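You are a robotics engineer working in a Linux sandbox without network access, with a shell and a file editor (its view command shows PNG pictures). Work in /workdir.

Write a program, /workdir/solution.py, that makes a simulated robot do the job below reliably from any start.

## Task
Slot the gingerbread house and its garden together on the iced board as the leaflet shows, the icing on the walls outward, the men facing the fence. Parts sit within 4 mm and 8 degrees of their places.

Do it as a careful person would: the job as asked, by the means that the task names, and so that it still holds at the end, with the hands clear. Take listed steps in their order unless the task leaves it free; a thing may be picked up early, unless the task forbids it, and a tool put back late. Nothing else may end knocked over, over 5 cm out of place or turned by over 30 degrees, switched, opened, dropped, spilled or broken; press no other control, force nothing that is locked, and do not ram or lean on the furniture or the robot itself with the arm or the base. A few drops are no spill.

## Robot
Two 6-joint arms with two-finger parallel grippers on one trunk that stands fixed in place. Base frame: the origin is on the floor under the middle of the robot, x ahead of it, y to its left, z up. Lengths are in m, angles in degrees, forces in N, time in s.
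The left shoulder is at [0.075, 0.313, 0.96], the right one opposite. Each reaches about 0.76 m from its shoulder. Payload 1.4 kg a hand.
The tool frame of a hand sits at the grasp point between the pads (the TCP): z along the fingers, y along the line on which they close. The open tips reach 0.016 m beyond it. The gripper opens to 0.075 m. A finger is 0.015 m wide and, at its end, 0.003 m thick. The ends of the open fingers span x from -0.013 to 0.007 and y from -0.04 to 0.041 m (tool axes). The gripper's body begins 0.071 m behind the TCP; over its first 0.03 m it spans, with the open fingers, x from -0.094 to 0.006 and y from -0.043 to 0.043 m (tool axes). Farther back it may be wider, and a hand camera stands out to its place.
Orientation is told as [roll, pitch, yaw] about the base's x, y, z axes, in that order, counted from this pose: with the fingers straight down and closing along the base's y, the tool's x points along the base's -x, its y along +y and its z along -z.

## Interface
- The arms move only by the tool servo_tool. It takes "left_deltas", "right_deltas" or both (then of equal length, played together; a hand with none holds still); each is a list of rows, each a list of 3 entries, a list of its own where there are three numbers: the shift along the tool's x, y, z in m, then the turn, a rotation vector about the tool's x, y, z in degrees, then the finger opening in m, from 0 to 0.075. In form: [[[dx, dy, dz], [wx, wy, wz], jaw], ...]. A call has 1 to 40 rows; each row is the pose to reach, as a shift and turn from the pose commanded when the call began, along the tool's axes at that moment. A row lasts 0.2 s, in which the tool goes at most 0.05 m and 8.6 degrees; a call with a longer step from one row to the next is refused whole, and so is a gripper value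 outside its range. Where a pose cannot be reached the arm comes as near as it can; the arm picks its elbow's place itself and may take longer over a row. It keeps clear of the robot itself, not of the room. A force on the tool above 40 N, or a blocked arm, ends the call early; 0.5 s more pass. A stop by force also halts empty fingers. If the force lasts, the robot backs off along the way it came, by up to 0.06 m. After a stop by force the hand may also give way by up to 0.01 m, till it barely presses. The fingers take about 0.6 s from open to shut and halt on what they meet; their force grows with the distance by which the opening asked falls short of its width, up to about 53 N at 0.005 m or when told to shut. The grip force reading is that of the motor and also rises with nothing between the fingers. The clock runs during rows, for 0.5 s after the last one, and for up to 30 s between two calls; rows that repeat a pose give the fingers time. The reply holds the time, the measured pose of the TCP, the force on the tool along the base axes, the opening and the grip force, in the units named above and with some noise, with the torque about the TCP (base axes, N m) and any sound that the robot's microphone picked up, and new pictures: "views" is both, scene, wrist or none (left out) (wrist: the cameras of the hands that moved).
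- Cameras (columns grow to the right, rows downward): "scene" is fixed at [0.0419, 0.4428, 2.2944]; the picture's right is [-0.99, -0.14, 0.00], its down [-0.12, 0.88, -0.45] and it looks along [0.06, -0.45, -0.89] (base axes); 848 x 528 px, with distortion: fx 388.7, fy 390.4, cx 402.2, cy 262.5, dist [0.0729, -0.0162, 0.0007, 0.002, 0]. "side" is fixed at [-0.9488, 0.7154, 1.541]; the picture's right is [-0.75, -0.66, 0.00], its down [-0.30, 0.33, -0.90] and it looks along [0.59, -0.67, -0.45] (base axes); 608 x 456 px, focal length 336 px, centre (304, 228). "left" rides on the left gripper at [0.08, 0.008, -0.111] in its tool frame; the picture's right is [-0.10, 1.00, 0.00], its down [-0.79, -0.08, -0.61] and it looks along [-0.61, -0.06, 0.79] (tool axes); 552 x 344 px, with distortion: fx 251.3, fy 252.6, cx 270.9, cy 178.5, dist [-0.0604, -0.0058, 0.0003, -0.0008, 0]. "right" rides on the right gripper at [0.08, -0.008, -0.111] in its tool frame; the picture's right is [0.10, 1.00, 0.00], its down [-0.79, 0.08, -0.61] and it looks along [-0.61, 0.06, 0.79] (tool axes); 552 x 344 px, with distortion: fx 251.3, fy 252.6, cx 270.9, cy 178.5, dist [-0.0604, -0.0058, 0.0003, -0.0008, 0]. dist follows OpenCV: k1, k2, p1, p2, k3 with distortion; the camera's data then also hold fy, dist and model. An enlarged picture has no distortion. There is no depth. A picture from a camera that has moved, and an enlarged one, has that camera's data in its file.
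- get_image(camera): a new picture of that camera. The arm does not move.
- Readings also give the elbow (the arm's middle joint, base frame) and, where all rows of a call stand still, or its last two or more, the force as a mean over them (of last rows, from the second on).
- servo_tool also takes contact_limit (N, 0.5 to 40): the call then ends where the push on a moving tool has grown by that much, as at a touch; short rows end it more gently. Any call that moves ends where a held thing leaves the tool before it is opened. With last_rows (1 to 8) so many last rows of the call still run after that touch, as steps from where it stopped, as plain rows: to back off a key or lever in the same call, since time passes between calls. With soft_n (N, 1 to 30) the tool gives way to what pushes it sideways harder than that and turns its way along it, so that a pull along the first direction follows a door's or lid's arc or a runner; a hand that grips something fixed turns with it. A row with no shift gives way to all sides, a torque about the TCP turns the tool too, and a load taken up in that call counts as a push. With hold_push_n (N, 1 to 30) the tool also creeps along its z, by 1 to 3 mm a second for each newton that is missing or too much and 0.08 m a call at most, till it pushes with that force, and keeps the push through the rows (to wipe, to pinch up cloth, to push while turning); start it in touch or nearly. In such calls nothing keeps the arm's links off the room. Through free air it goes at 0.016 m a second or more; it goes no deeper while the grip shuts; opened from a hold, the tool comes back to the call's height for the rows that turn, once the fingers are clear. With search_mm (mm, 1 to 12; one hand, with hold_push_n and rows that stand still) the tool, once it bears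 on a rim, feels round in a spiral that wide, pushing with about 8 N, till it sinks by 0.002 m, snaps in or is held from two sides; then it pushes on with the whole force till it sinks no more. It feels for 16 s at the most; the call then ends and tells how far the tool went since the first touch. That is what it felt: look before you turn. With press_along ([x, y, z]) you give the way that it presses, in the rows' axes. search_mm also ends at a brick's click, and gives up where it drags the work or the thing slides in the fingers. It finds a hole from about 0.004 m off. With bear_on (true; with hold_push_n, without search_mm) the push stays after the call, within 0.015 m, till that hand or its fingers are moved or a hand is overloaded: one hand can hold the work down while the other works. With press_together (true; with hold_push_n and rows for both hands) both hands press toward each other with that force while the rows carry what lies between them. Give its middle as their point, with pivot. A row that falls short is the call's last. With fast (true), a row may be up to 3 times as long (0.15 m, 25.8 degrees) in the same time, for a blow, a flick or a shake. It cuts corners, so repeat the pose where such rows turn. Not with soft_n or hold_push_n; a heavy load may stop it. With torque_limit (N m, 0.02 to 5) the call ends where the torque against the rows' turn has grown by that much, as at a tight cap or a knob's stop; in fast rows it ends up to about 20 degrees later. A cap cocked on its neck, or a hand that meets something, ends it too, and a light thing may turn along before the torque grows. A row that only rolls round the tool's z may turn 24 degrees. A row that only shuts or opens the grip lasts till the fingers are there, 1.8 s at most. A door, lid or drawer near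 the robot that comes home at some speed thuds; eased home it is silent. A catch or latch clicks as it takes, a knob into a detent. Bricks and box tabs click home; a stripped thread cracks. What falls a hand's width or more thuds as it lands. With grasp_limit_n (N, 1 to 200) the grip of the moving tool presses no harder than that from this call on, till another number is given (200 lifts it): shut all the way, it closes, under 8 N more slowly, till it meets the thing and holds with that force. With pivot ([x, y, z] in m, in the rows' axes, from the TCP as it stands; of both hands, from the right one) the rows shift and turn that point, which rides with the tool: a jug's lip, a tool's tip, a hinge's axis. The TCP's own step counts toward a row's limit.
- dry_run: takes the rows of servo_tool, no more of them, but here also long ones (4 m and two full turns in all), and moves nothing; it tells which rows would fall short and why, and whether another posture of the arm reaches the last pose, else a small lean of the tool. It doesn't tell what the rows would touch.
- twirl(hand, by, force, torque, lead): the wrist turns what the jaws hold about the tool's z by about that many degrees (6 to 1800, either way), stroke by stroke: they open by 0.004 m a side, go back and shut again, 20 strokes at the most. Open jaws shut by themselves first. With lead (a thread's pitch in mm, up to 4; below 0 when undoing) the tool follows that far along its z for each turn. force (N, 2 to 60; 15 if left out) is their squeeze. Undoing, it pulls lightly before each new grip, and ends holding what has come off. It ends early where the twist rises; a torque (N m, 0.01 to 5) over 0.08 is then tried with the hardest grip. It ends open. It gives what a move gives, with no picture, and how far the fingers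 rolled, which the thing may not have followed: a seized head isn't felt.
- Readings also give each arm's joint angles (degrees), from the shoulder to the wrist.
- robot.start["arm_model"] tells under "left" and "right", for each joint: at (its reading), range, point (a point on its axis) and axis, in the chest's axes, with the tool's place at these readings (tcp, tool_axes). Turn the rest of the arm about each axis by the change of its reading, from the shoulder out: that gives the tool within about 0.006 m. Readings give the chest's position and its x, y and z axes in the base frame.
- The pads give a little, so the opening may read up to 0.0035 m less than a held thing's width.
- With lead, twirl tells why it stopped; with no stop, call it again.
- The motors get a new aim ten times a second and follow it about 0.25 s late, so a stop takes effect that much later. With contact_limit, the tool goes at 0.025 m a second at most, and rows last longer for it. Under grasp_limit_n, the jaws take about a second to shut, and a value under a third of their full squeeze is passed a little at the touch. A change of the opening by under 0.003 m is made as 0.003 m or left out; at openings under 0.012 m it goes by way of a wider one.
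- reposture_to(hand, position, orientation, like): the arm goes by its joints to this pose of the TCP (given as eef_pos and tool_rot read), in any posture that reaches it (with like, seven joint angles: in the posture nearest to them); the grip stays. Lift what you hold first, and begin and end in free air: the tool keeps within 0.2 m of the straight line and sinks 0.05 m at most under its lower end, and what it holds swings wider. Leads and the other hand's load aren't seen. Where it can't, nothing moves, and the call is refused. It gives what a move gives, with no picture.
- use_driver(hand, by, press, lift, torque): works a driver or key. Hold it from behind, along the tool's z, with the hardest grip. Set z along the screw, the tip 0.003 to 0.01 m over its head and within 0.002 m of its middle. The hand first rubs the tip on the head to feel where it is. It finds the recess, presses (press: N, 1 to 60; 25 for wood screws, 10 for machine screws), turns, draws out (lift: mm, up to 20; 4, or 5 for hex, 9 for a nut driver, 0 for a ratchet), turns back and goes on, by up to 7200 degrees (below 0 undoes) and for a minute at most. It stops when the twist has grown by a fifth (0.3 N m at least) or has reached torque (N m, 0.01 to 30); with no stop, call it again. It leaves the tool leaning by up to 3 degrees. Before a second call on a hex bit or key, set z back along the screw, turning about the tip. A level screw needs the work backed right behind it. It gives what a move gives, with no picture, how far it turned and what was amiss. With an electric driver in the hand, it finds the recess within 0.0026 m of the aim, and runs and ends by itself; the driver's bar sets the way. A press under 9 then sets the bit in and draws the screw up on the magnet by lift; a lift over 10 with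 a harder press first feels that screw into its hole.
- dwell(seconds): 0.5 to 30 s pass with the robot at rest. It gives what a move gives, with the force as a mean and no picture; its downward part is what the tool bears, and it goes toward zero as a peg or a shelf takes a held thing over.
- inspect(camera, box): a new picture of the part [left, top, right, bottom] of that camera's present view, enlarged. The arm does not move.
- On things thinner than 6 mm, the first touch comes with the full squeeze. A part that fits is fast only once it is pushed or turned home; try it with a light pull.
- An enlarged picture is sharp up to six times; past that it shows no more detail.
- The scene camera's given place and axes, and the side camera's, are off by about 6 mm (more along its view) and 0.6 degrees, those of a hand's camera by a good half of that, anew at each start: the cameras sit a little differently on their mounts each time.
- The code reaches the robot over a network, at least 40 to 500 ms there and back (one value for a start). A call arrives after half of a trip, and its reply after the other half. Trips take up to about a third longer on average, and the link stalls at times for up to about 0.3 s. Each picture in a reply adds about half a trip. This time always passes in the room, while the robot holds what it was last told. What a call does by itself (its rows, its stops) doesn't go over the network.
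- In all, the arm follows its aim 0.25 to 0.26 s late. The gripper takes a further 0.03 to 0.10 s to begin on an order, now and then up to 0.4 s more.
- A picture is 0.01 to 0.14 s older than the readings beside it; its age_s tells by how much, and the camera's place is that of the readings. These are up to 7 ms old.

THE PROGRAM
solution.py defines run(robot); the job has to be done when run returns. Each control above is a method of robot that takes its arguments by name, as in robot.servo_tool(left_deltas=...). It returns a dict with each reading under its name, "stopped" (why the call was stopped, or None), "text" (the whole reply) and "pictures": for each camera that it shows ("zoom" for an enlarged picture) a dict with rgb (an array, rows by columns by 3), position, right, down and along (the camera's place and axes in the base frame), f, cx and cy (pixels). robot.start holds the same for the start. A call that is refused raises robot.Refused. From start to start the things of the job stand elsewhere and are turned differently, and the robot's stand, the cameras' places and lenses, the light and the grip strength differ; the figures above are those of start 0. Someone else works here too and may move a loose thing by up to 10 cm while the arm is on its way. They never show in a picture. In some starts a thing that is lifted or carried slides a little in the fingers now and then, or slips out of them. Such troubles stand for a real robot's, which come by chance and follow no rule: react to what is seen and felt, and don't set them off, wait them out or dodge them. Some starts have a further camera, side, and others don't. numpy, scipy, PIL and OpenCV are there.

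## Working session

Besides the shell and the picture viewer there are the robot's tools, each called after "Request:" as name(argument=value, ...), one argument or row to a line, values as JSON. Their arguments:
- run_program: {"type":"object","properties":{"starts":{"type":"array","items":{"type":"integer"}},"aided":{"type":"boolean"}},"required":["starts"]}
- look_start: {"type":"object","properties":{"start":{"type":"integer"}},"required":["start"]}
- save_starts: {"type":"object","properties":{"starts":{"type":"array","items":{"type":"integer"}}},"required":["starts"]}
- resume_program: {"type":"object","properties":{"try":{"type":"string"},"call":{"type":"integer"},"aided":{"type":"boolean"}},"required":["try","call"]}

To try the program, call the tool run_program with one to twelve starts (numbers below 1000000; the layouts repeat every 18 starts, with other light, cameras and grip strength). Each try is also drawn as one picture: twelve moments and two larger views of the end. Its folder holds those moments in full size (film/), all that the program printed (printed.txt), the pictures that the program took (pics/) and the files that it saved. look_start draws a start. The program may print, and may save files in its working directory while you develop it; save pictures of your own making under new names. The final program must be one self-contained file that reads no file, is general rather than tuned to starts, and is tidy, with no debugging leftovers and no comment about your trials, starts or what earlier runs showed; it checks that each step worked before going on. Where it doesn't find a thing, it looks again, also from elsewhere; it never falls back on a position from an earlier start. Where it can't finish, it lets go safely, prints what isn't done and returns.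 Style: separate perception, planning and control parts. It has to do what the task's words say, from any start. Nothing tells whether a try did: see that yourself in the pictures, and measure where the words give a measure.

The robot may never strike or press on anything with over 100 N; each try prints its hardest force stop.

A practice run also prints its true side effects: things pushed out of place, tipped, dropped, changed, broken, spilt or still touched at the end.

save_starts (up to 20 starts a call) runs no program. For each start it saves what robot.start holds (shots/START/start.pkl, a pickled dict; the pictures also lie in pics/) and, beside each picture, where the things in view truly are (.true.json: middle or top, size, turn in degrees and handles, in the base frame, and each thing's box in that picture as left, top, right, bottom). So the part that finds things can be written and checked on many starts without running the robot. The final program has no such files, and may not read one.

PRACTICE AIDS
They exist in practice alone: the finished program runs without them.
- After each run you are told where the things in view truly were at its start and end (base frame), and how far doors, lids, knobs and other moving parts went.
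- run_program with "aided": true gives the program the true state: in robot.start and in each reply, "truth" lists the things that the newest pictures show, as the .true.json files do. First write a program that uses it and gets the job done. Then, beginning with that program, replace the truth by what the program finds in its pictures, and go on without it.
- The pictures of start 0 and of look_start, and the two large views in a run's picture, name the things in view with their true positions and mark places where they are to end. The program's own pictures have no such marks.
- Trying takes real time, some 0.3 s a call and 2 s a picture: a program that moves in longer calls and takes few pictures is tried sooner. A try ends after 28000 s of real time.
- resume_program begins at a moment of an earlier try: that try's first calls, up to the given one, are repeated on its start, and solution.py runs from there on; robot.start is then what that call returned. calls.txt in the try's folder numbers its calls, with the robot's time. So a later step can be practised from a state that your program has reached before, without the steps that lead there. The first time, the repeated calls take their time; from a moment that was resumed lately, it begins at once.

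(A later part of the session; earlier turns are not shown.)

```bash
cd /workdir; cat src/e_planning.py
```

```text
# ======================================================================================
# Planning
# ======================================================================================

# The room that a travelling hand keeps, and how much farther than usual it backs off from the other hand.
TRAVEL_ROOM, PASSING = 0.025, 0.03
MEETING_TURN = 60 * DEG
BERTHS = {GRIPPER: 0.04, TRUNK.shape: 0.012}
# The arms reach every slot of a rack at this x or nearer, and of the board when it lies about like this.
# Racks that are closer in than this y make room for it, but by no more than their leeway.
RACK_X, RACK_Y, RACK_LEEWAY = 0.5, {"left": 0.29, "right": -0.33}, 0.038
BOARD_X, BOARD_Y, BOARD_YAW = 0.368, -0.05, -72 * DEG

# An arm's hold on a part: `pose` is that of the tool in the part's frame, `opening` that of the fingers before it.
Grip = collections.namedtuple("Grip", "score arm pinch pose opening")


def best_first(scores, work_out):
    """The best of some options, each of which scores at most so much. `work_out(number)` gives an option as a tuple
    that begins with its true score, or None if it will not do."""
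    best = None
    for number in np.argsort(-scores):
        if scores[number] <= (best[0] if best else -np.inf):
            break
        best = highest([best, work_out(number)])
    return best


def farther(way, by):
    return way + by * unit(way)


def sway(points):
    """By how much more a tilt of the hand swings points on it than it does the finger tips."""
    return np.clip(1 - points[:, 2] / 0.025, 1, 4)


class Planner:
    """Chooses grips, viewpoints and routes that the arms can reach and that keep clear of everything."""

    def __init__(self, world):
        self.world, self.random = world, np.random.default_rng(0)
        self.hands = [arm.tool for arm in world.arms.values()]

    def room(self, points, skip=(), more=()):
        """How far each point is from the nearest thing, the table or the back of the work area; 4 cm at most."""
        world, flat = self.world, points.reshape(-1, 3)
        height = flat[:, 2] - world.table
        room = np.minimum(height - world.unseen, world.back + height / 4 - flat[:, 0]).clip(max=0.04)
        for body in [*world.scene(), world.cradle, TRUNK, *more]:
            if body not in skip:
                local, (low, high) = apply(inverse(body.world), flat), body.shape.box
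                outside, berth = np.maximum(low - local, local - high), BERTHS.get(body.shape, 0)
                near = np.flatnonzero((outside < room[:, None] + berth).all(1))
                if len(near):
                    distance = outside[near].max(1) if isinstance(body, Slab) else body.shape.distance(local[near])
                    room[near] = np.minimum(room[near], distance - berth)
        return room.reshape(points.shape[:-1])

    def ease(self, poses, points, skip, least=0.0):
        """The least room, beyond `least`, that points on the tool have at these poses, for how much they sway."""
        return ((self.room(apply(poses, points), [*skip, *self.hands]) - least) / sway(points)).min()

    def _clear(self, T, opening, lift, skip, least):
        """The ease that a hand has at a pose and on its way from there along `lift`."""
        return self.ease(shifted(np.array([T] * 3), np.outer([0, 0.4, 1], lift)), gripper_points(opening), skip, least)

    @staticmethod
    def _reach(arm, poses, lift):
        """The arm's margin at poses of the tool and on its way from them along `lift`."""
        return np.minimum(arm.margin(arm.solve(poses)), arm.margin(arm.solve(shifted(poses, lift))))

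    def free_arms(self, first):
        return sorted((arm for arm in self.world.arms.values() if arm.load is None), key=lambda arm: arm.name != first)

    # ---- taking a part and putting it in ----

    def _placing(self, arm, part, grips, goals, least):
        """For each goal and each grip, what it costs to get the part there; infinite where the margin is too small."""
        places = goals[:, None] @ grips
        margin = self._reach(arm, places, goals[0, :3, 2] * part.kind.rise)
        travel = np.abs(arm.solve(places) - arm.solve(part.world @ grips)).sum(-1)
        upright = goals[:, None, :3, 2] @ goals[0, :3, 2]
        return np.where(margin > least, np.maximum(16 - margin, 0) + 0.5 * travel + 30 * (1 - upright), np.inf)

    def choose_goal(self, arm, part, grip, goals, leeway=0):
        """Of the goals for a part in this grip, the best that the arm reaches: (score, number), or None."""
        pinch, rise = part.kind.pinch, goals[0, :3, 2] * part.kind.rise
        scores = -self._placing(arm, part, grip[None], goals, 2 - leeway)[:, 0]

        def work_out(number):
            room = self._clear(goals[number] @ grip, pinch.openings[-1], rise, [part], pinch.room - 2 * leeway * MM)
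            return (scores[number] - 1200 * max(0.005 - room, 0), number) if room > 0 else None
        return best_first(scores, work_out)

    def widest(self, part, pinch, T, least):
        """The widest opening with which the fingers have room at a pose and on their way to it, or None."""
        lift = part.world[:3, :3] @ pinch.clear
        if self._clear(T, pinch.width, lift, [part], least) > 0:
            return next((each for each in pinch.openings if self._clear(T, each, lift, [part], least) > 0), None)

    def choose_grip(self, arm, part, pinch, sequel, costs=0):
        """The best grip of a pinch for taking a part, or None. `sequel(pose)` tells what a grip costs later on, as a
        tuple that begins with a score of -costs at most, or None if the grip leads nowhere."""
        picks = part.world @ pinch.grips
        margin = np.minimum(arm.margin(arm.solve(picks)), self._reach(arm, picks, part.world[:3, :3] @ pinch.clear) + 3)
        scores = np.where((margin > 2) & (picks[:, 2, 2] < 0.2), np.minimum(margin, 16) - pinch.costs, -np.inf)

        def work_out(number):
            opening = self.widest(part, pinch, picks[number], pinch.room)
            later = opening and sequel(pinch.grips[number])
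            return later and Grip(scores[number] + later[0], arm, pinch, pinch.grips[number], opening)
        return best_first(scores - costs, work_out)

    def placing_grip(self, arm, part, goals):
        pinch = part.kind.pinch
        return self.choose_grip(arm, part, pinch, lambda grip: self.choose_goal(arm, part, grip, goals),
                                self._placing(arm, part, pinch.grips, goals, 2).min(0))

    def direct_grip(self, part, goals):
        """A grip that takes a part and also puts it at one of the goals, by its own hand if that can. Or None."""
        return next(filter(None, (self.placing_grip(arm, part, goals) for arm in self.free_arms(part.hand))), None)

    def any_grip(self, part, goals):
        """A grip that takes a part and from which it can be brought into another grip, best at one go. Or None."""
        def sequel(arm, pinch, grip):
            if part.lies:
                return (0,)
            takings = next(self._takings(self.world.other(arm), part, pinch, grip, goals), None)
            return takings and (takings[0].score - 8 * (takings[0].pinch is not part.kind.pinch),)
        return highest(self.choose_grip(arm, part, pinch, functools.partial(sequel, arm, pinch))
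                       for arm in self.free_arms(part.hand) for pinch in (part.kind.pinch, *part.kind.edges))

    # ---- changing the grip ----

    @staticmethod
    def _between_hands(A, first, B, second, axes=np.eye(3)):
        """The ease between two open hands at these poses in their pinches, as one or the other comes or goes."""
        points, tree = gripper_points(first.openings[0]), gripper_tree(second.openings[0])
        ways = farther(first.clear, PASSING), -farther(second.clear, PASSING)
        poses = shifted(np.array([A] * 5), np.vstack([np.zeros(3), *ways, *np.divide(ways, 3)]) @ axes.T)
        distance, nearest = tree.query(apply(inverse(B) @ poses, points), distance_upper_bound=0.06)
        return (distance / np.maximum(sway(points), sway(tree.data).take(nearest, mode="clip"))).min()

    def _takings(self, taker, part, pinch, given, goals):
        """The grips in which a hand can take a part that the other holds so, as a ranked list for each pinch.
        First come those for putting it in at one of the goals, then those for handing it back."""
        kind = part.kind
        for other in (kind.pinch, *kind.feet, *kind.edges):
            poses, costs = other.grips[::3], other.costs[::3]
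            if other is kind.pinch:
                costs = costs + self._placing(taker, part, poses, goals, 2).min(0) / 3
            eases = ((self._between_hands(given, pinch, poses[k], other), k) for k in np.argsort(costs)[:24]
                     if costs[k] < np.inf)
            grips = ranked(Grip(700 * min(ease - 0.015, 0) - costs[k], taker, other, poses[k], other.openings[0])
                           for ease, k in eases if ease > 0.006)
            suits = (grip for grip in grips if other is not kind.pinch or self.choose_goal(taker, part, grip.pose, goals))
            grips = list(itertools.islice(suits, 5))
            if grips:
                yield grips

    def choose_meeting(self, giver, taker, goals):
        """A pose of the held part in the air between the arms, and the grip in which the other hand takes it there."""
        part, given, count = giver.load, inverse(giver.held), 30000
        poses = np.array([np.eye(4)] * count)
        poses[:, :3, :3] = Rotation.from_quat(self.random.standard_normal((count, 4))).as_matrix()
        poses[:, :3, 3] = self.random.uniform([0.3, -0.1, 0.16], [0.42, 0.1, 0.3], (count, 3)) + self.world.table * UP
        poses = poses @ pose(*-part.shape.middle)
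        giving = self._reach(giver, poses @ given, poses[:, :3, :3] @ farther(giver.pinch.clear, PASSING))
        usable = (giving > 8) & (np.abs(giver.solve(poses @ given)[:, 0]) < MEETING_TURN)
        poses, giving = poses[usable], giving[usable]
        joints = giver.solve(poses @ given)

        def meet(grip):
            others = taker.solve(poses @ grip.pose)
            taking = self._reach(taker, poses @ grip.pose, poses[:, :3, :3] @ farther(grip.pinch.clear, PASSING))
            apart = np.linalg.norm(forearm(giver.side, joints)[:, :, None] - forearm(taker.side, others)[:, None], axis=-1)
            travel = np.abs(joints - giver.joints).sum(1) + np.abs(others - taker.joints).sum(1)
            scores = grip.score + np.minimum(giving, taking).clip(max=16) - 1.5 * travel
            scores[(taking < 8) | (np.abs(others[:, 0]) > MEETING_TURN) | (apart.min((1, 2)) < 0.13)] = -np.inf
            scores[np.argsort(-scores)[60:]] = -np.inf

            def work_out(number):
                T = poses[number]
                by_motors = self._between_hands(tool_pose(giver.side, joints[number] - giver.offsets), giver.pinch,
                                                tool_pose(taker.side, others[number] - taker.offsets), grip.pinch, T[:3, :3])
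                points = np.vstack([apply(T @ given, self.hand_points(giver)),
                                    apply(T @ grip.pose, gripper_points(grip.opening))])
                if by_motors > 0.004 and self.room(points, [part, *self.hands]).min() > TRAVEL_ROOM:
                    return scores[number] - 1000 * max(0.008 - by_motors, 0), T, grip
            return best_first(scores, work_out)

        for grips in self._takings(taker, part, giver.pinch, given, goals):
            best = highest(meet(grip) for grip in grips)
            if best:
                return best[1:]
        raise Setback("there is no way to hand it over")

    def choose_layover(self, arm, goals):
        """A place on the arm's rack where it can lay the held part down, to take it again for one of the goals."""
        part, rack, best = arm.load, self.world.racks[arm.name], None
        there = copy.copy(part)
        there.parent = rack
        for there.local in (shifted(placed(arm.side * x, y, 0, yaw), part.home[2, 3] * UP)
                            for y in (-160, -30, -90, -190) for x in (30, 90, -20) for yaw in range(0, 360, 30)):
            if self.room(apply(there.world, part.shape.sparse), [part, rack, *self.hands]).min() > 0.015:
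                goal = self.choose_goal(arm, part, inverse(arm.held), there.world @ part.kind.turns)
                grip = goal and self.placing_grip(arm, there, goals)
                best = highest([best, grip and (goal[0] + grip.score, there.local)])
            if best and best[0] > 8:
                break
        if best is None:
            raise Setback("there is no place to take a new grip on it")
        return best[1]

    def choose_spot(self, arm):
        """A pose of the tool that leaves the held part just over a free piece of the table or of a slab."""
        world, count, points = self.world, 1500, self.hand_points(arm)
        poses = self._tilted_poses(count)
        poses[:, :2, 3] = self.random.uniform([world.front, -0.45], [world.back - 0.1, 0.45], (count, 2))
        poses[:, 2, 3] = [world.floor(T[:3, 3]) for T in poses] - apply(poses, points)[..., 2].min(1) + 0.003

        def work_out(number):
            floor = world.support(poses[number, :3, 3])
            room = self.room(apply(shifted(poses[number], UP * 0.015), points), [arm.load, *self.hands]).min()
            return (scores[number], poses[number]) if room > 0.014 and floor is not world.board else None
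        scores = np.where(self._reach(arm, poses, UP * 0.05) > 8, -poses[:, 2, 3], -np.inf)
        spot = best_first(scores, work_out)
        if spot is None:
            raise Setback("there is no room to put it down")
        return spot[1]

    def _tilted_poses(self, count):
        """Poses of the tool at the origin, at random, with the fingers more or less down."""
        angles = self.random.uniform([-25, -60, -180], [25, 25, 180], (count, 3))
        poses = np.array([FINGERS_DOWN] * count)
        poses[:, :3, :3] = Rotation.from_euler("xyz", angles, degrees=True).as_matrix() @ FINGERS_DOWN[:3, :3]
        return poses

    def choose_slant(self, seating, attempt):
        """The slant at which a held part best enters its opening; at a later attempt the next best that will do."""
        arm, part = seating.arm, seating.part
        hand, skip = self.hand_points(arm), [part, seating.slab, *part.rests_on]

        def worth(slant):
            poses = np.array([seating.slanted(slant, part.kind.entry + up, 1.25) for up in (0, 0.012)])
            margin, room = arm.margin(arm.solve(poses)).min(), self.ease(poses, hand, skip)
            seen = np.abs(slant.ways @ arm.held[0, :3]).max(initial=0)
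            return min(margin, 10) + min(2 * room / MM, 10) + 4 * seen if margin > 2 and room > 0 else margin - 30
        options = ranked((worth(slant), slant) for slant in part.kind.slants[::-1])
        usable = [slant for value, slant in options if value > options[0][0] - 8]
        return usable[attempt % len(usable)]

    # ---- sliding the board and the racks ----

    def working_place(self, slab, slack):
        """The way to a place at which the arms reach all of a slab, or None if it lies within `slack` of that."""
        world, (x, y, z), yaw = self.world, slab.world[:3, 3], yaw_of(slab.world)
        if slab is not world.board:
            hand = next(hand for hand in SIDES if world.racks[hand] is slab)
            aside = np.clip(RACK_Y[hand], *(slab.lay_at[1, 3] + np.array([-1, 1]) * RACK_LEEWAY))
            inward, outward = max(x - RACK_X, 0), max(SIDES[hand] * (aside - y), 0)
            return [pose(x - inward, y + SIDES[hand] * outward, z, yaw)] if max(inward, outward) > slack else None
        racks = list(world.racks.values())
        middles = np.linspace(*(rack.world[:3, 3] for rack in racks), 200)
        middles[:, 0], middles[:, 2] = max(BOARD_X, world.front + 0.01), z
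        free = np.min([rack.shape.distance(apply(inverse(rack.world), middles)) for rack in racks], axis=0)
        middle = middles[np.argmax(np.minimum(free, 0.178) - 0.05 * np.abs(middles[:, 1] - BOARD_Y))]
        if np.abs([x - middle[0] - 0.005, y - middle[1], 0.3 * wrap(yaw - BOARD_YAW)]).max() < slack:
            return None
        return [pose(*middle, turn) for turn in (yaw, BOARD_YAW)]

    @staticmethod
    def stages(slab, way):
        """Poses of a slab, a short step apart, from where it lies through the poses of a way."""
        poses = [slab.world]
        for goal in way:
            start = poses[-1]
            shift, turn = goal[:3, 3] - start[:3, 3], wrap(yaw_of(goal) - yaw_of(start))
            count = 1 + int(max(np.linalg.norm(shift) / 0.015, abs(turn) / (8 * DEG)))
            poses += [pose(*(start[:3, 3] + shift * k / count), yaw_of(start) + turn * k / count)
                      for k in range(1, count + 1)]
        return np.array(poses)

    def in_the_way(self, slab, stages):
        """The loose things that sliding a slab would push, drag or set rolling."""
        things = []
        for part in self.world.parts:
            if part.found and part.seat is None and part.parent in (None, *self.world.slabs) and not self.world.at_home(part):
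                rides = part.shape is ROOF and part.parent is slab and part.world[2, 2] > np.cos(4 * DEG)
                local = apply(np.linalg.inv(stages), apply(part.world, part.shape.sparse))[..., :2]
                outside = np.maximum(slab.shape.box[0, :2] - local, local - slab.shape.box[1, :2]).max(-1)
                if outside.min() < 0.015 and not rides:
                    things.append(part)
        return things

    def choose_handle(self, slab, stages):
        """An arm, its grip on a slab, the width and opening for it, and how many of the stages it can reach."""
        options = []
        for x, y, width, tips in slab.handles:
            opening = width + (0.005 if tips < 0 else 0.02)
            if tips > 0 and self.room(apply(slab.world, np.array([[x, y, tips]])), [slab])[0] > 0:
                continue
            for heading in (0, np.pi):
                for lean in np.arange(-45, 46, 7.5) * DEG:
                    grip = pose(x, y, 0, heading) @ pose(pitch=lean) @ FINGERS_DOWN
                    grip[2, 3] = tips - apply(grip, gripper_points(opening))[:, 2].min()
                    for arm in self.free_arms("left"):
                        margins = self._reach(arm, stages @ grip, UP * 0.05)
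                        count = int(np.cumprod(margins > 6).sum())
                        if count > min(3, len(stages) - 1):
                            off_centre = np.linalg.norm([x, y] - slab.shape.box[:, :2].mean(0))
                            score = (100 * count / len(stages) + min(margins[:count].min(), 20) - 0.15 * abs(lean) / DEG
                                     - 60 * off_centre + 100 * width)
                            options.append((score, arm, grip, width, opening, count))
        for _, arm, grip, width, opening, count in ranked(options):
            riders = [body for body in self.world.scene() if body.hangs_on(slab)]
            if self._clear(stages[0] @ grip, opening, UP * 0.05, [slab], 0.002) > 0 and all(
                    self._clear(T @ grip, opening, UP * 0.05, riders, 0.004) > 0 for T in stages[:count:3]):
                return arm, grip, width, opening, count
        raise Setback(f"no hand gets a hold on the {slab.name}")

    # ---- looking and moving about ----

    def choose_showing(self, arm):
        """Joint angles at which the held part hangs clear over the front of the board and faces the other hand."""
        x, y, z = self.world.board.world[:3, 3] + [-0.05, 0.07 * arm.side, 0]
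        poses = np.array([pose(x, y, z + up, -arm.side * turn * DEG, -lean * DEG) @ FINGERS_DOWN
                          for up in (0.12, 0.15, 0.18, 0.21) for lean in (10, 25, 40) for turn in (0, 25)])
        room = self.room(apply(poses, self.hand_points(arm)), [arm.load, *self.hands]).min(1)
        return arm.solve(poses[np.argmax(np.minimum(arm.margin(arm.solve(poses)), 12) + 600 * room)])

    def choose_view(self, arm, lens, points, distance, along=UP, used=(), avoid=(), backdrop=None):
        """Joint angles from which the camera sees most of the points, from about this distance, from a new side,
        as nearly as may be along a line, and with enough of a slab as a backdrop."""
        random, count, centre = self.random, 8000, points.mean(0)
        poses = self._tilted_poses(count)
        rays = unit(random.uniform([-0.6, -0.5, 1], [0.6, 0, 1], (count, 3))) * distance
        aims = apply(arm.camera.local, rays * random.uniform(0.8, 1.2, (count, 1)))
        poses[:, :3, 3] = centre - (poses[:, :3, :3] @ aims[..., None])[..., 0]
        other = self.world.other(arm)
        poses = poses[(arm.margin(arm.solve(poses)) > 7) & (arm.side * (poses[:, 1, 3] - other.tool.world[1, 3]) > 0.07)]
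        poses = poses[self.apart(arm, arm.solve(poses)) > 0.04]
        hand, skip = self.hand_points(arm), [arm.tool, arm.load]
        poses = poses[self.room(apply(poses, hand[::12]), skip, avoid).min(1, initial=1) > TRAVEL_ROOM]
        joints, cameras = arm.solve(poses), poses @ arm.camera.local
        sight = unit(centre - cameras[:, :3, 3])

        def shown(targets):
            return lens.shows(lens.pixels(apply(np.linalg.inv(cameras), targets)), 15)
        seen = shown(points)
        score = 0.5 * np.abs(sight @ along) - 0.03 * np.abs(joints - arm.joints).sum(1) - (sight[:, 2] > -0.4)
        if backdrop is not None:
            score += 0.7 * rising(shown(apply(backdrop.world, backdrop.shape.sparse)).mean(1), 0.1, 0.6)
        for earlier in used:
            score -= 0.5 * rising(sight @ unit(centre - earlier), np.cos(25 * DEG), 1)
        blockers = [body for body in self.world.scene()
                    if body not in (arm.tool, other.load) and not isinstance(body, Slab)]
        order = np.argsort(-score - seen.mean(1))[:300]
        score = [score[k] + (seen[k] & ~hidden(cameras[k, :3, 3], points, blockers)).mean() for k in order]
        for k in order[np.argsort(score)[::-1]]:
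            if self.room(apply(poses[k], hand), skip, avoid).min() > TRAVEL_ROOM:
                return joints[k]
        raise Setback("there is no place to look from")

    def apart(self, arm, joints):
        """For an array of joint angles, about how much room there is between the arm and the other one."""
        def spine(side, joints):
            hand = apply(tool_pose(side, joints), np.array([[-44, 0, -130], [-44, 0, -80], [85, 0, -122]]) * MM)
            return np.concatenate([forearm(side, joints), hand], -2)
        other = self.world.other(arm)
        offsets = spine(arm.side, joints)[:, :, None] - spine(other.side, other.joints)
        return np.linalg.norm(offsets, axis=-1).min((1, 2), initial=1) - 0.09

    @staticmethod
    def hand_points(arm):
        """Points over the gripper and over what it holds, in the tool's frame."""
        points = gripper_points(max(arm.jaw, arm.opening))[::2]
        if arm.load is None:
            return points
        return np.vstack([points, apply(arm.held, arm.load.shape.sparse)])

    def route(self, arm, goal):
        """Joint angles, a set for each row, that lead to the goal over everything in the way."""
        ends, points = np.array([arm.joints, goal]), self.hand_points(arm)
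        skip = [arm.load, arm.tool]
        poses = tool_pose(arm.side, ends)
        at_ends = apply(poses, points)
        room_at_ends = self.room(at_ends, skip)
        inward = unit((ARM_BASE * [1, arm.side, 1] - poses[:, :3, 3]) * [1, 1, 0])

        def by_way_of(shifts):
            over = arm.within_range(joint_angles(arm.side, shifted(poses, shifts)))
            path = self._rows(arm, [ends[0], *over, ends[1]])
            along = apply(tool_pose(arm.side, np.vstack([path, (path[1:] + path[:-1]) / 2])), points)
            room = self.room(along, skip)
            wanted = (room_at_ends[:, None] + 0.3 * np.linalg.norm(along - at_ends[:, None], axis=-1)).min(0)
            off_trunk = trunk_room(arm.side, np.vstack([ends, path]) - arm.offsets)
            slack = min((room - np.minimum(wanted, TRAVEL_ROOM)).min(), off_trunk.min() - min(*off_trunk[:2], 0.015))
            return (slack, path) if room.min() > min(room_at_ends.min(), 0.004) - 0.002 else None

        detours, best = [(0, 0, 0), (4, 0, 0), (3, 5, 0), (9, 0, 0), (6, 0, 5), (12, 0, 3), (10, 0, 9)], None
        for pair in sorted(itertools.product(detours, detours), key=np.sum):
            up, back, home = np.array(pair).T[..., None] / 100
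            best = highest([best, by_way_of(up * UP - back * poses[:, :3, 2] + home * inward)])
            if best and best[0] > -0.002:
                break
        for _ in range(0 if best else 100):
            best = highest([best, by_way_of(self.random.normal(0.04 * UP, 0.06, (2, 3)))])
            if best and best[0] > -0.005:
                break
        if best is None:
            raise Setback("there is no clear way")
        return best[1]

    @staticmethod
    def _rows(arm, corners):
        rows = []
        for start, end in zip(corners, corners[1:]):
            poses = tool_pose(arm.side, np.linspace(start, end, 9))
            steps = np.array([gap(A, B) for A, B in zip(poses, poses[1:])])
            count = 8 * max(np.linalg.norm(steps[:, :3], axis=1).max() / 0.03,
                            np.linalg.norm(steps[:, 3:], axis=1).max() / (6.5 * DEG))
            rows += list(np.linspace(start, end, int(count + 0.95) + 1)[1:])
        return np.array(rows + [corners[-1]])
```

```bash
cd /workdir; cat src/g_job.py
```

```text
# ======================================================================================
# The job
# ======================================================================================

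class Builder:
    """Does the job step by step, checks each step, and tries again where one has not worked."""

    def __init__(self, robot):
        self.arms = {name: Arm(robot, name) for name in SIDES}
        self.world = World(self.arms)
        self.eyes, self.planner = Eyes(robot, self.world), Planner(self.world)
        self.parked, self.attempts = set(), dict.fromkeys(self.world.parts, 0)

    # ---- moving about ----

    def move(self, arm, joints):
        self.parked.discard(arm)
        arm.back_out()
        arm.follow(self.planner.route(arm, arm.within_range(joints)))

    def park(self, arm):
        if arm not in self.parked:
            self.move(arm, arm.solve(pose(0.3, 0.42 * arm.side, ARM_BASE[2]) @ FINGERS_DOWN))
            self.parked.add(arm)

    def travel(self, arm, joints):
        """Take an arm to joint angles, once the other arm is out of its way."""
        self.park(self.world.other(arm))
        self.move(arm, joints)

    def recover(self):
        """After a setback: note what has left the fingers, open them if they hold no part, and back out."""
        for arm in self.arms.values():
            if arm.jaw == 0:
                arm.rest()
            if arm.load is not None and not arm.grips(arm.pinch.width):
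                self.world.lose(arm.load)
            if arm.load is None and arm.jaw == 0:
                arm.set_jaw(max(arm.opening + 0.006, 0.016))
            arm.back_out()

    def persist(self, what, step, tries):
        """Do a step, and after a setback do it again. Returns whether it has worked."""
        for number in range(tries + 1):
            try:
                if number:
                    self.recover()
                if number < tries:
                    step()
                    return True
            except Setback as setback:
                print(f"{what}: {setback}")
        return False

    # ---- finding things ----

    def look_for(self, arm, points, distance, found, tries, used=(), **wishes):
        """Look at points from one side after another, till `found()` is true of the picture."""
        for _ in range(tries):
            self.park(self.world.other(arm))
            self.move(arm, self.planner.choose_view(arm, self.eyes.latest[arm], points, distance, used=used, **wishes))
            used = [*used, self.eyes.picture(arm).eye]
            if found():
                return True
        return False

    def find_slab(self, arm, slab, reach=0.135, turn=36 * DEG):
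        eyes, points = self.eyes, apply(slab.world, slab.shape.sparse)
        if not self.look_for(arm, points, 0.36, lambda: (slab.found and eyes.track(arm, slab))
                             or eyes.find(arm, slab, reach, turn), 4):
            raise Setback(f"the {slab.name} is nowhere to be seen")

    def spot(self, arm, part, centre):
        """Search the latest picture for a part that lies about, and make sure of it from another side unless it
        lies where it belongs. Returns whether it is there."""
        world, eyes = self.world, self.eyes
        if not eyes.find_loose(arm, part, centre, 0.19):
            return False
        if world.at_home(part):
            return True
        slab = world.nearest_slab(part.middle)
        first = eyes.latest[arm].kept(slab, self.planner.hands)

        def again():
            earlier = [first] if eyes.track(arm, slab) else []
            return eyes.refit_loose(arm, part, [part.world], earlier)
        part.found = self.look_for(arm, apply(part.world, part.shape.sparse[::3]), 0.24, again, 2, [first.eye],
                                   along=part.world[:3, 2 if part.lies else 1], backdrop=slab)
        return part.found

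    def find(self, part):
        """Find a part: in a slot near where it was last, or lying there, about a rack or about the board."""
        world, last = self.world, part.lost_at
        for slab, seat in ((world.board, part.goal), (world.racks[part.hand], part.home)) if last is not None else ():
            if np.linalg.norm(apply(slab.world @ seat, part.shape.middle)[:2] - last[:2]) < 0.04:
                part.parent, part.local, part.seat = slab, seat, seat
                part.found = self.examine(part) > LIKELY
                if part.found:
                    return
                part.seat = None
        fronts = [world.front_of(hand) for hand in sorted(SIDES, key=lambda hand: hand != part.hand)]
        for centre in (last, fronts[0], np.mean(fronts, axis=0), fronts[1], world.board.world[:3, 3]):
            if centre is not None:
                centre = np.r_[centre[:2], world.floor(centre)]
                arm = self.arms[part.hand if abs(centre[1]) < 0.1 else "left" if centre[1] > 0 else "right"]

                def found():
                    self.eyes.track(arm, world.nearest_slab(centre))
                    return self.spot(arm, part, centre)
                if self.look_for(arm, centre + box_points((-0.12, -0.15, 0), (0.12, 0.15, 0), 0.04), 0.34, found, 2):
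                    return
        raise Setback("it is nowhere to be seen")

    def first_look(self):
        """Learn what the pictures from the start tell: how the cameras sit, and perhaps where the board is."""
        eyes, board = self.eyes, self.world.board
        board.local = pose(0.43, 0, self.world.table + board.height)
        for arm in self.arms.values():
            eyes.calibrate(arm)
            if eyes.find(arm, board, *((0.06, 12 * DEG) if board.found else (0.18, np.pi))):
                eyes.balance_on_board(arm)

    def survey(self):
        """Find the board, the racks with the parts in their slots, and the parts that lie loose."""
        world = self.world
        for hand, arm in self.arms.items():
            self.find_slab(arm, world.board, 0.18, np.pi)
            self.eyes.balance_on_board(arm)
            rack = world.racks[hand]
            if not rack.found:
                rack.local = pose(0.53, 0.35 * arm.side, world.table + rack.height, -90 * DEG)
            self.find_slab(arm, rack, 0.15)
        world.note_extent()
        for part in world.parts:
            if not part.found:
                self.persist(part.name, lambda: self.find(part), 2)

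    def approach(self, arm, slab, target, clear):
        """Stop short of the pose `target()` and look at the slab under it, or else at the nearest one.
        Returns whether that pose is still the same."""
        before, short = target(), farther(clear, 0.02)
        self.travel(arm, arm.solve(shifted(before, short)))
        if slab is None:
            self.eyes.picture(arm)
            self.eyes.track(arm, self.world.nearest_slab(before[:3, 3]))
        elif not self.eyes.locate(arm, slab):
            self.find_slab(arm, slab)
            self.travel(arm, arm.solve(shifted(target(), short)))
            self.eyes.picture(arm)
        return near(before, target())

    # ---- sliding the board and the racks ----

    def slide(self, slab, way):
        """Pinch a slab and slide it along a way, or as far along it as one grip reaches."""
        for part in self.planner.in_the_way(slab, self.planner.stages(slab, way)):
            self.persist(part.name, lambda: self.stow(part), 3)
        self.empty_hands()
        arm, grip, width, opening, count = self.planner.choose_handle(slab, self.planner.stages(slab, way))
        arm.jaw = opening
        if not self.approach(arm, slab, lambda: slab.world @ grip, UP * 0.035):
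            raise Setback(f"the {slab.name} has been moved")
        arm.reach_in(slab.world @ grip, UP * 0.035, (opening - width) / 3)
        arm.shut(width, SLAB_GRIP_FORCE if width > THICK * MM else 18)
        grip = inverse(slab.world) @ arm.tool.world
        try:
            arm.drag(self.planner.stages(slab, way)[1:count] @ grip)
        finally:
            now = arm.tool.world @ inverse(grip)
            slab.local = pose(*now[:2, 3], slab.world[2, 3], yaw_of(now))
            self.world.estimator.loosen(slab, 0.01, 4 * DEG)
        arm.set_jaw(opening)
        arm.way_out = shifted(arm.tool.world, UP * 0.055)
        arm.back_out()
        if not self.eyes.locate(arm, slab):
            self.find_slab(arm, slab)

    def arrange(self, slab, slack=0.022):
        """Slide a slab to where the arms reach all of it."""
        for _ in range(3):
            way = self.planner.working_place(slab, slack)
            if way is not None:
                self.slide(slab, way)

    def restore(self, rack):
        """Slide a rack back to where it lay, as far as the board leaves room."""
        for _ in range(3):
            short = (rack.lay_at - rack.world)[:2, 3]
            if short[0] > 0.012 and np.linalg.norm(short) > 0.025:
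                self.slide(rack, [shifted(rack.world, [short[0], 0, 0])])

    # ---- getting a part into a hand ----

    def grasp(self, part, grip):
        """Pinch a part where it is."""
        if grip is None:
            raise Setback("no grip reaches it")
        arm, pinch, eyes, planned = grip.arm, grip.pinch, self.eyes, part.world
        arm.jaw = grip.opening

        def approach():
            if not self.approach(arm, part.parent, lambda: part.world @ grip.pose, part.world[:3, :3] @ pinch.clear):
                raise Setback("it has been moved")
        approach()
        if not (eyes.refit_loose(arm, part, [part.world]) if part.seat is None else eyes.refit_seated(arm, part)):
            if part.seat is None or self.examine(part) < DOUBTFUL:
                self.world.lose(part)
                raise Setback("it is not where it was")
            approach()
        if not near(planned, part.world, 25, 15):
            raise Setback("it lies differently")
        lift = part.world[:3, 2] * (part.kind.rise + 0.01) if part.fitted else UP * 0.045
        play = (grip.opening - pinch.width) / 4
        try:
            arm.reach_in(part.world @ grip.pose, part.world[:3, :3] @ pinch.clear, play, pinch.dip)
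            arm.take(part, grip)
        except Setback:
            if part.seat is None:
                self.world.lose(part)
            raise
        arm.way_out = shifted(arm.tool.world, lift)

    def watch(self, arm, later):
        """Bring the other hand's camera to where it sees the held part from the side, clear of the holding hand
        now and at a later pose. Returns that arm, or None if there is no such place."""
        watcher, points = self.world.other(arm), apply(arm.load.world, arm.load.shape.sparse[::3])
        try:
            watcher.jaw = WIDE_OPEN
            self.move(watcher, self.planner.choose_view(
                watcher, self.eyes.latest[watcher], points, 0.28, arm.tool.world[:3, 1],
                avoid=[Body("hand", GRIPPER, later)], backdrop=self.world.board))
        except Setback:
            return None
        return watcher

    def align(self, arm, watcher, slab):
        if not self.eyes.align(arm, watcher, arm.load, slab):
            self.find_slab(self.world.other(arm), slab)
            raise Setback(f"the {slab.name} was out of sight")

    def show(self, arm):
        """Show the held part to the other hand's camera, to see how it sits in the fingers."""
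        self.travel(arm, self.planner.choose_showing(arm))
        self.align(arm, self.watch(arm, arm.tool.world), self.world.board)

    def hand_over(self, giver, goals):
        part, taker = giver.load, self.world.other(giver)
        self.show(giver)
        meeting, grip = self.planner.choose_meeting(giver, taker, goals)
        self.travel(giver, giver.solve(meeting @ inverse(giver.held)))
        taker.jaw, clear = grip.opening, part.world[:3, :3] @ grip.pinch.clear
        self.move(taker, taker.solve(shifted(part.world @ grip.pose, farther(clear, PASSING))))
        self.eyes.refit_held(taker, part)
        taker.reach_in(part.world @ grip.pose, clear, (grip.opening - grip.pinch.width) / 4)
        taker.take(part, grip)
        giver.load, taker.way_out = None, None
        giver.set_jaw(giver.pinch.openings[0])
        giver.way_out = shifted(giver.tool.world, part.world[:3, :3] @ farther(giver.pinch.clear, PASSING))
        giver.back_out()

    def fetch(self, part, slab, place):
        """Get a part into a hand that can put it in a place on a slab. Returns that arm, and the place as it suits."""
        world, planner, places = self.world, self.planner, place @ part.kind.turns
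        self.empty_hands(part)
        for _ in range(4):
            if not part.found:
                self.find(part)
            if world.holder(part) is None:
                goals = slab.world @ places
                self.grasp(part, planner.direct_grip(part, goals) or planner.any_grip(part, goals))
            arm = world.holder(part)
            if arm.pinch is part.kind.pinch:
                goal = planner.choose_goal(arm, part, inverse(arm.held), slab.world @ places, 1)
                if goal is not None:
                    return arm, places[goal[1]]
            if part.lies:
                self.lay(part, world.racks[arm.name], planner.choose_layover(arm, slab.world @ places))
            else:
                self.hand_over(arm, slab.world @ places)
        raise Setback("no hand holds it the right way")

    # ---- putting it in ----

    def bring_over(self, seating):
        """Bring a held part over its place, and see how it sits in the fingers. The other hand's camera sees that
        best: at the place itself if the part faces it there, or else on the way. Returns that arm if it stays."""
        arm, part = seating.arm, seating.part
        height = part.kind.rise + 0.008
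        faces = seating.slab is self.world.board and abs(seating.tool(0)[1, 1]) > 0.7
        if not faces:
            self.show(arm)
        seating.slant = self.planner.choose_slant(seating, self.attempts[part])
        self.attempts[part] += 1
        self.travel(arm, arm.solve(seating.start(height)))
        watcher = self.watch(arm, seating.tool(0)) if faces else None
        self.align(arm, watcher, seating.slab)
        if np.linalg.norm(gap(arm.tool.world, seating.start(height))[:3]) > 0.03:
            raise Setback(f"the {seating.slab.name} has been moved")
        return watcher

    def carry(self, part, slab, place):
        """Take a part, work it into a place on a slab and let go of it. Returns the arm that watches, if any."""
        arm, goal = self.fetch(part, slab, place)
        seating = Seating(arm, part, slab, goal)
        watcher = self.bring_over(seating)
        if slab is self.world.board:
            seating.goal = shifted(goal, part.follows())
        arm.way_out = shifted(seating.start(part.kind.rise), UP * 0.005)
        if not seating.work_home():
            raise Setback("it does not go in")
        self.let_go(seating, goal)
        return watcher

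    def let_go(self, seating, goal):
        arm, part, pinch = seating.arm, seating.part, seating.arm.pinch
        seating.set_straight(goal)
        arm.set_jaw(self.planner.widest(part, pinch, arm.tool.world, pinch.room + 0.002) or pinch.openings[-1])
        arm.load, part.parent, part.local, part.seat = None, seating.slab, goal, goal
        arm.way_out = shifted(arm.tool.world, part.world[:3, :3] @ farther(pinch.clear, 0.015))
        arm.back_out()

    def lay(self, part, rack, place):
        """Put a part on a rack or in one of its slots."""
        self.carry(part, rack, place)
        if part.lies:
            part.local, part.seat = place, None

    def stow(self, part):
        self.lay(part, self.world.racks[part.hand], part.home)

    def put_down(self, arm):
        """Lay the held part down wherever there is room."""
        spot = self.planner.choose_spot(arm)
        self.travel(arm, arm.solve(shifted(spot, UP * 0.04)))
        arm.way_out = arm.tool.world
        arm.line(spot, pace=0.005)
        arm.set_jaw(arm.pinch.openings[0])
        self.world.lose(arm.load)
        arm.back_out()

    def empty_hands(self, keep=None):
        for part in self.world.parts:
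            if part is not keep and self.world.holder(part) is not None:
                self.persist(part.name, lambda: self.stow(part), 1)
            if part is not keep and self.world.holder(part) is not None:
                self.put_down(self.world.holder(part))

    def uncover(self, part):
        """Take off what lies on a part."""
        for other in self.world.upon(part)[::-1]:
            if other.fitted:
                self.uncover(other)
                self.stow(other)

    # ---- checking ----

    def examine(self, part, watcher=None):
        """Look how a part sits in its seat: in the watching arm's latest picture, and from other sides unless
        that shows it sitting well. Returns how well it is seen there."""
        eyes, arm, seen = self.eyes, self.arms[part.hand], []

        def sits(viewer):
            seen.append((eyes.examine(viewer, part), part.local))
            return seen[-1][0] > LIKELY and part.sits()
        if watcher is not None and sits(watcher) or self.look_for(
                arm, apply(part.world, part.shape.sparse[::3]), 0.24, lambda: eyes.track(arm, part.parent) and sits(arm),
                2, along=part.world[:3, 2 if part.lies else 1], backdrop=part.parent):
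            return seen[-1][0]
        if not seen:
            self.find_slab(arm, part.parent)
            raise Setback(f"the {part.parent.name} was out of sight")
        score, part.local = highest(seen)
        return score

    def verify(self, part, watcher=None):
        """See that a part is down in its seat, and set it straight if it leans or has shifted there."""
        board = self.world.board
        for last in (False, False, True):
            if self.examine(part, watcher) < DOUBTFUL:
                self.world.lose(part)
                raise Setback("it is not in its place")
            if not part.is_down():
                raise Setback("it is not down in its place")
            if part.sits() or last:
                return
            goal, watcher = part.seat, None
            self.grasp(part, self.planner.direct_grip(part, board.world @ goal[None]))
            self.let_go(Seating(self.world.holder(part), part, board, goal), goal)

    def review(self):
        """Look once more at all parts that later work may have disturbed. Returns those that need more work."""
        world, eyes, board = self.world, self.eyes, self.world.board
        unsure = [part for part in world.parts if part.fitted and (part.lies or not world.upon(part))]
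        for arm in self.arms.values():
            points = np.vstack([apply(part.world, part.shape.sparse[::12]) for part in unsure or [board]])
            if unsure and self.look_for(arm, points, 0.3, lambda: eyes.locate(arm, board), 2, backdrop=board):
                unsure = [part for part in unsure if not eyes.confirm(arm, part)]
        return [part for part in world.parts
                if not part.fitted or part in unsure and not (self.examine(part) > DOUBTFUL and part.sits())]

    # ---- the whole ----

    def fit(self, part):
        """Put a part in its place on the board, and see that it and the parts under it stand straight."""
        world, watcher = self.world, None
        if not part.found:
            self.find(part)
        if not (part.fitted and part.is_down()):
            self.uncover(part)
            for slab in (world.racks[part.hand], world.board) if world.holder(part) is None else ():
                self.persist(slab.name, lambda: self.arrange(slab, 0.04), 2)
            watcher = self.carry(part, world.board, part.goal)
        if watcher is not None and not self.eyes.locate(watcher, world.board):
            watcher = None
        self.verify(part, watcher)
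        for support in part.rests_on if not part.lies else ():
            self.persist(support.name, lambda: self.verify(support, None if watcher in self.parked else watcher), 1)

    def build(self):
        """Do the job. Returns the parts that are not in their places."""
        world = self.world
        pending = list(world.parts)

        def review():
            pending[:] = self.review()
        self.first_look()
        if not self.persist("survey", self.survey, 3):
            return pending
        for slab in world.slabs[::-1]:
            self.persist(slab.name, lambda: self.arrange(slab), 5)
        for _ in range(4):
            while pending and self.persist(pending[0].name, lambda: self.fit(pending[0]), 8):
                pending.pop(0)
            if pending or not self.persist("review", review, 3) or not pending:
                break
        return pending

    def tidy_up(self):
        """Let go of everything, slide the racks back and take the hands away."""
        self.persist("hands", self.empty_hands, 2)
        for rack in self.world.racks.values():
            if rack.lay_at is not None:
                self.persist(rack.name, lambda: self.restore(rack), 3)
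        for arm in self.arms.values():
            self.persist(arm.name + " arm", lambda: self.park(arm), 2)


def run(robot):
    builder = Builder(robot)
    undone = builder.build()
    builder.tidy_up()
    print("Not done: " + ", ".join(part.name for part in undone) if undone else "All parts are in their places.")
```

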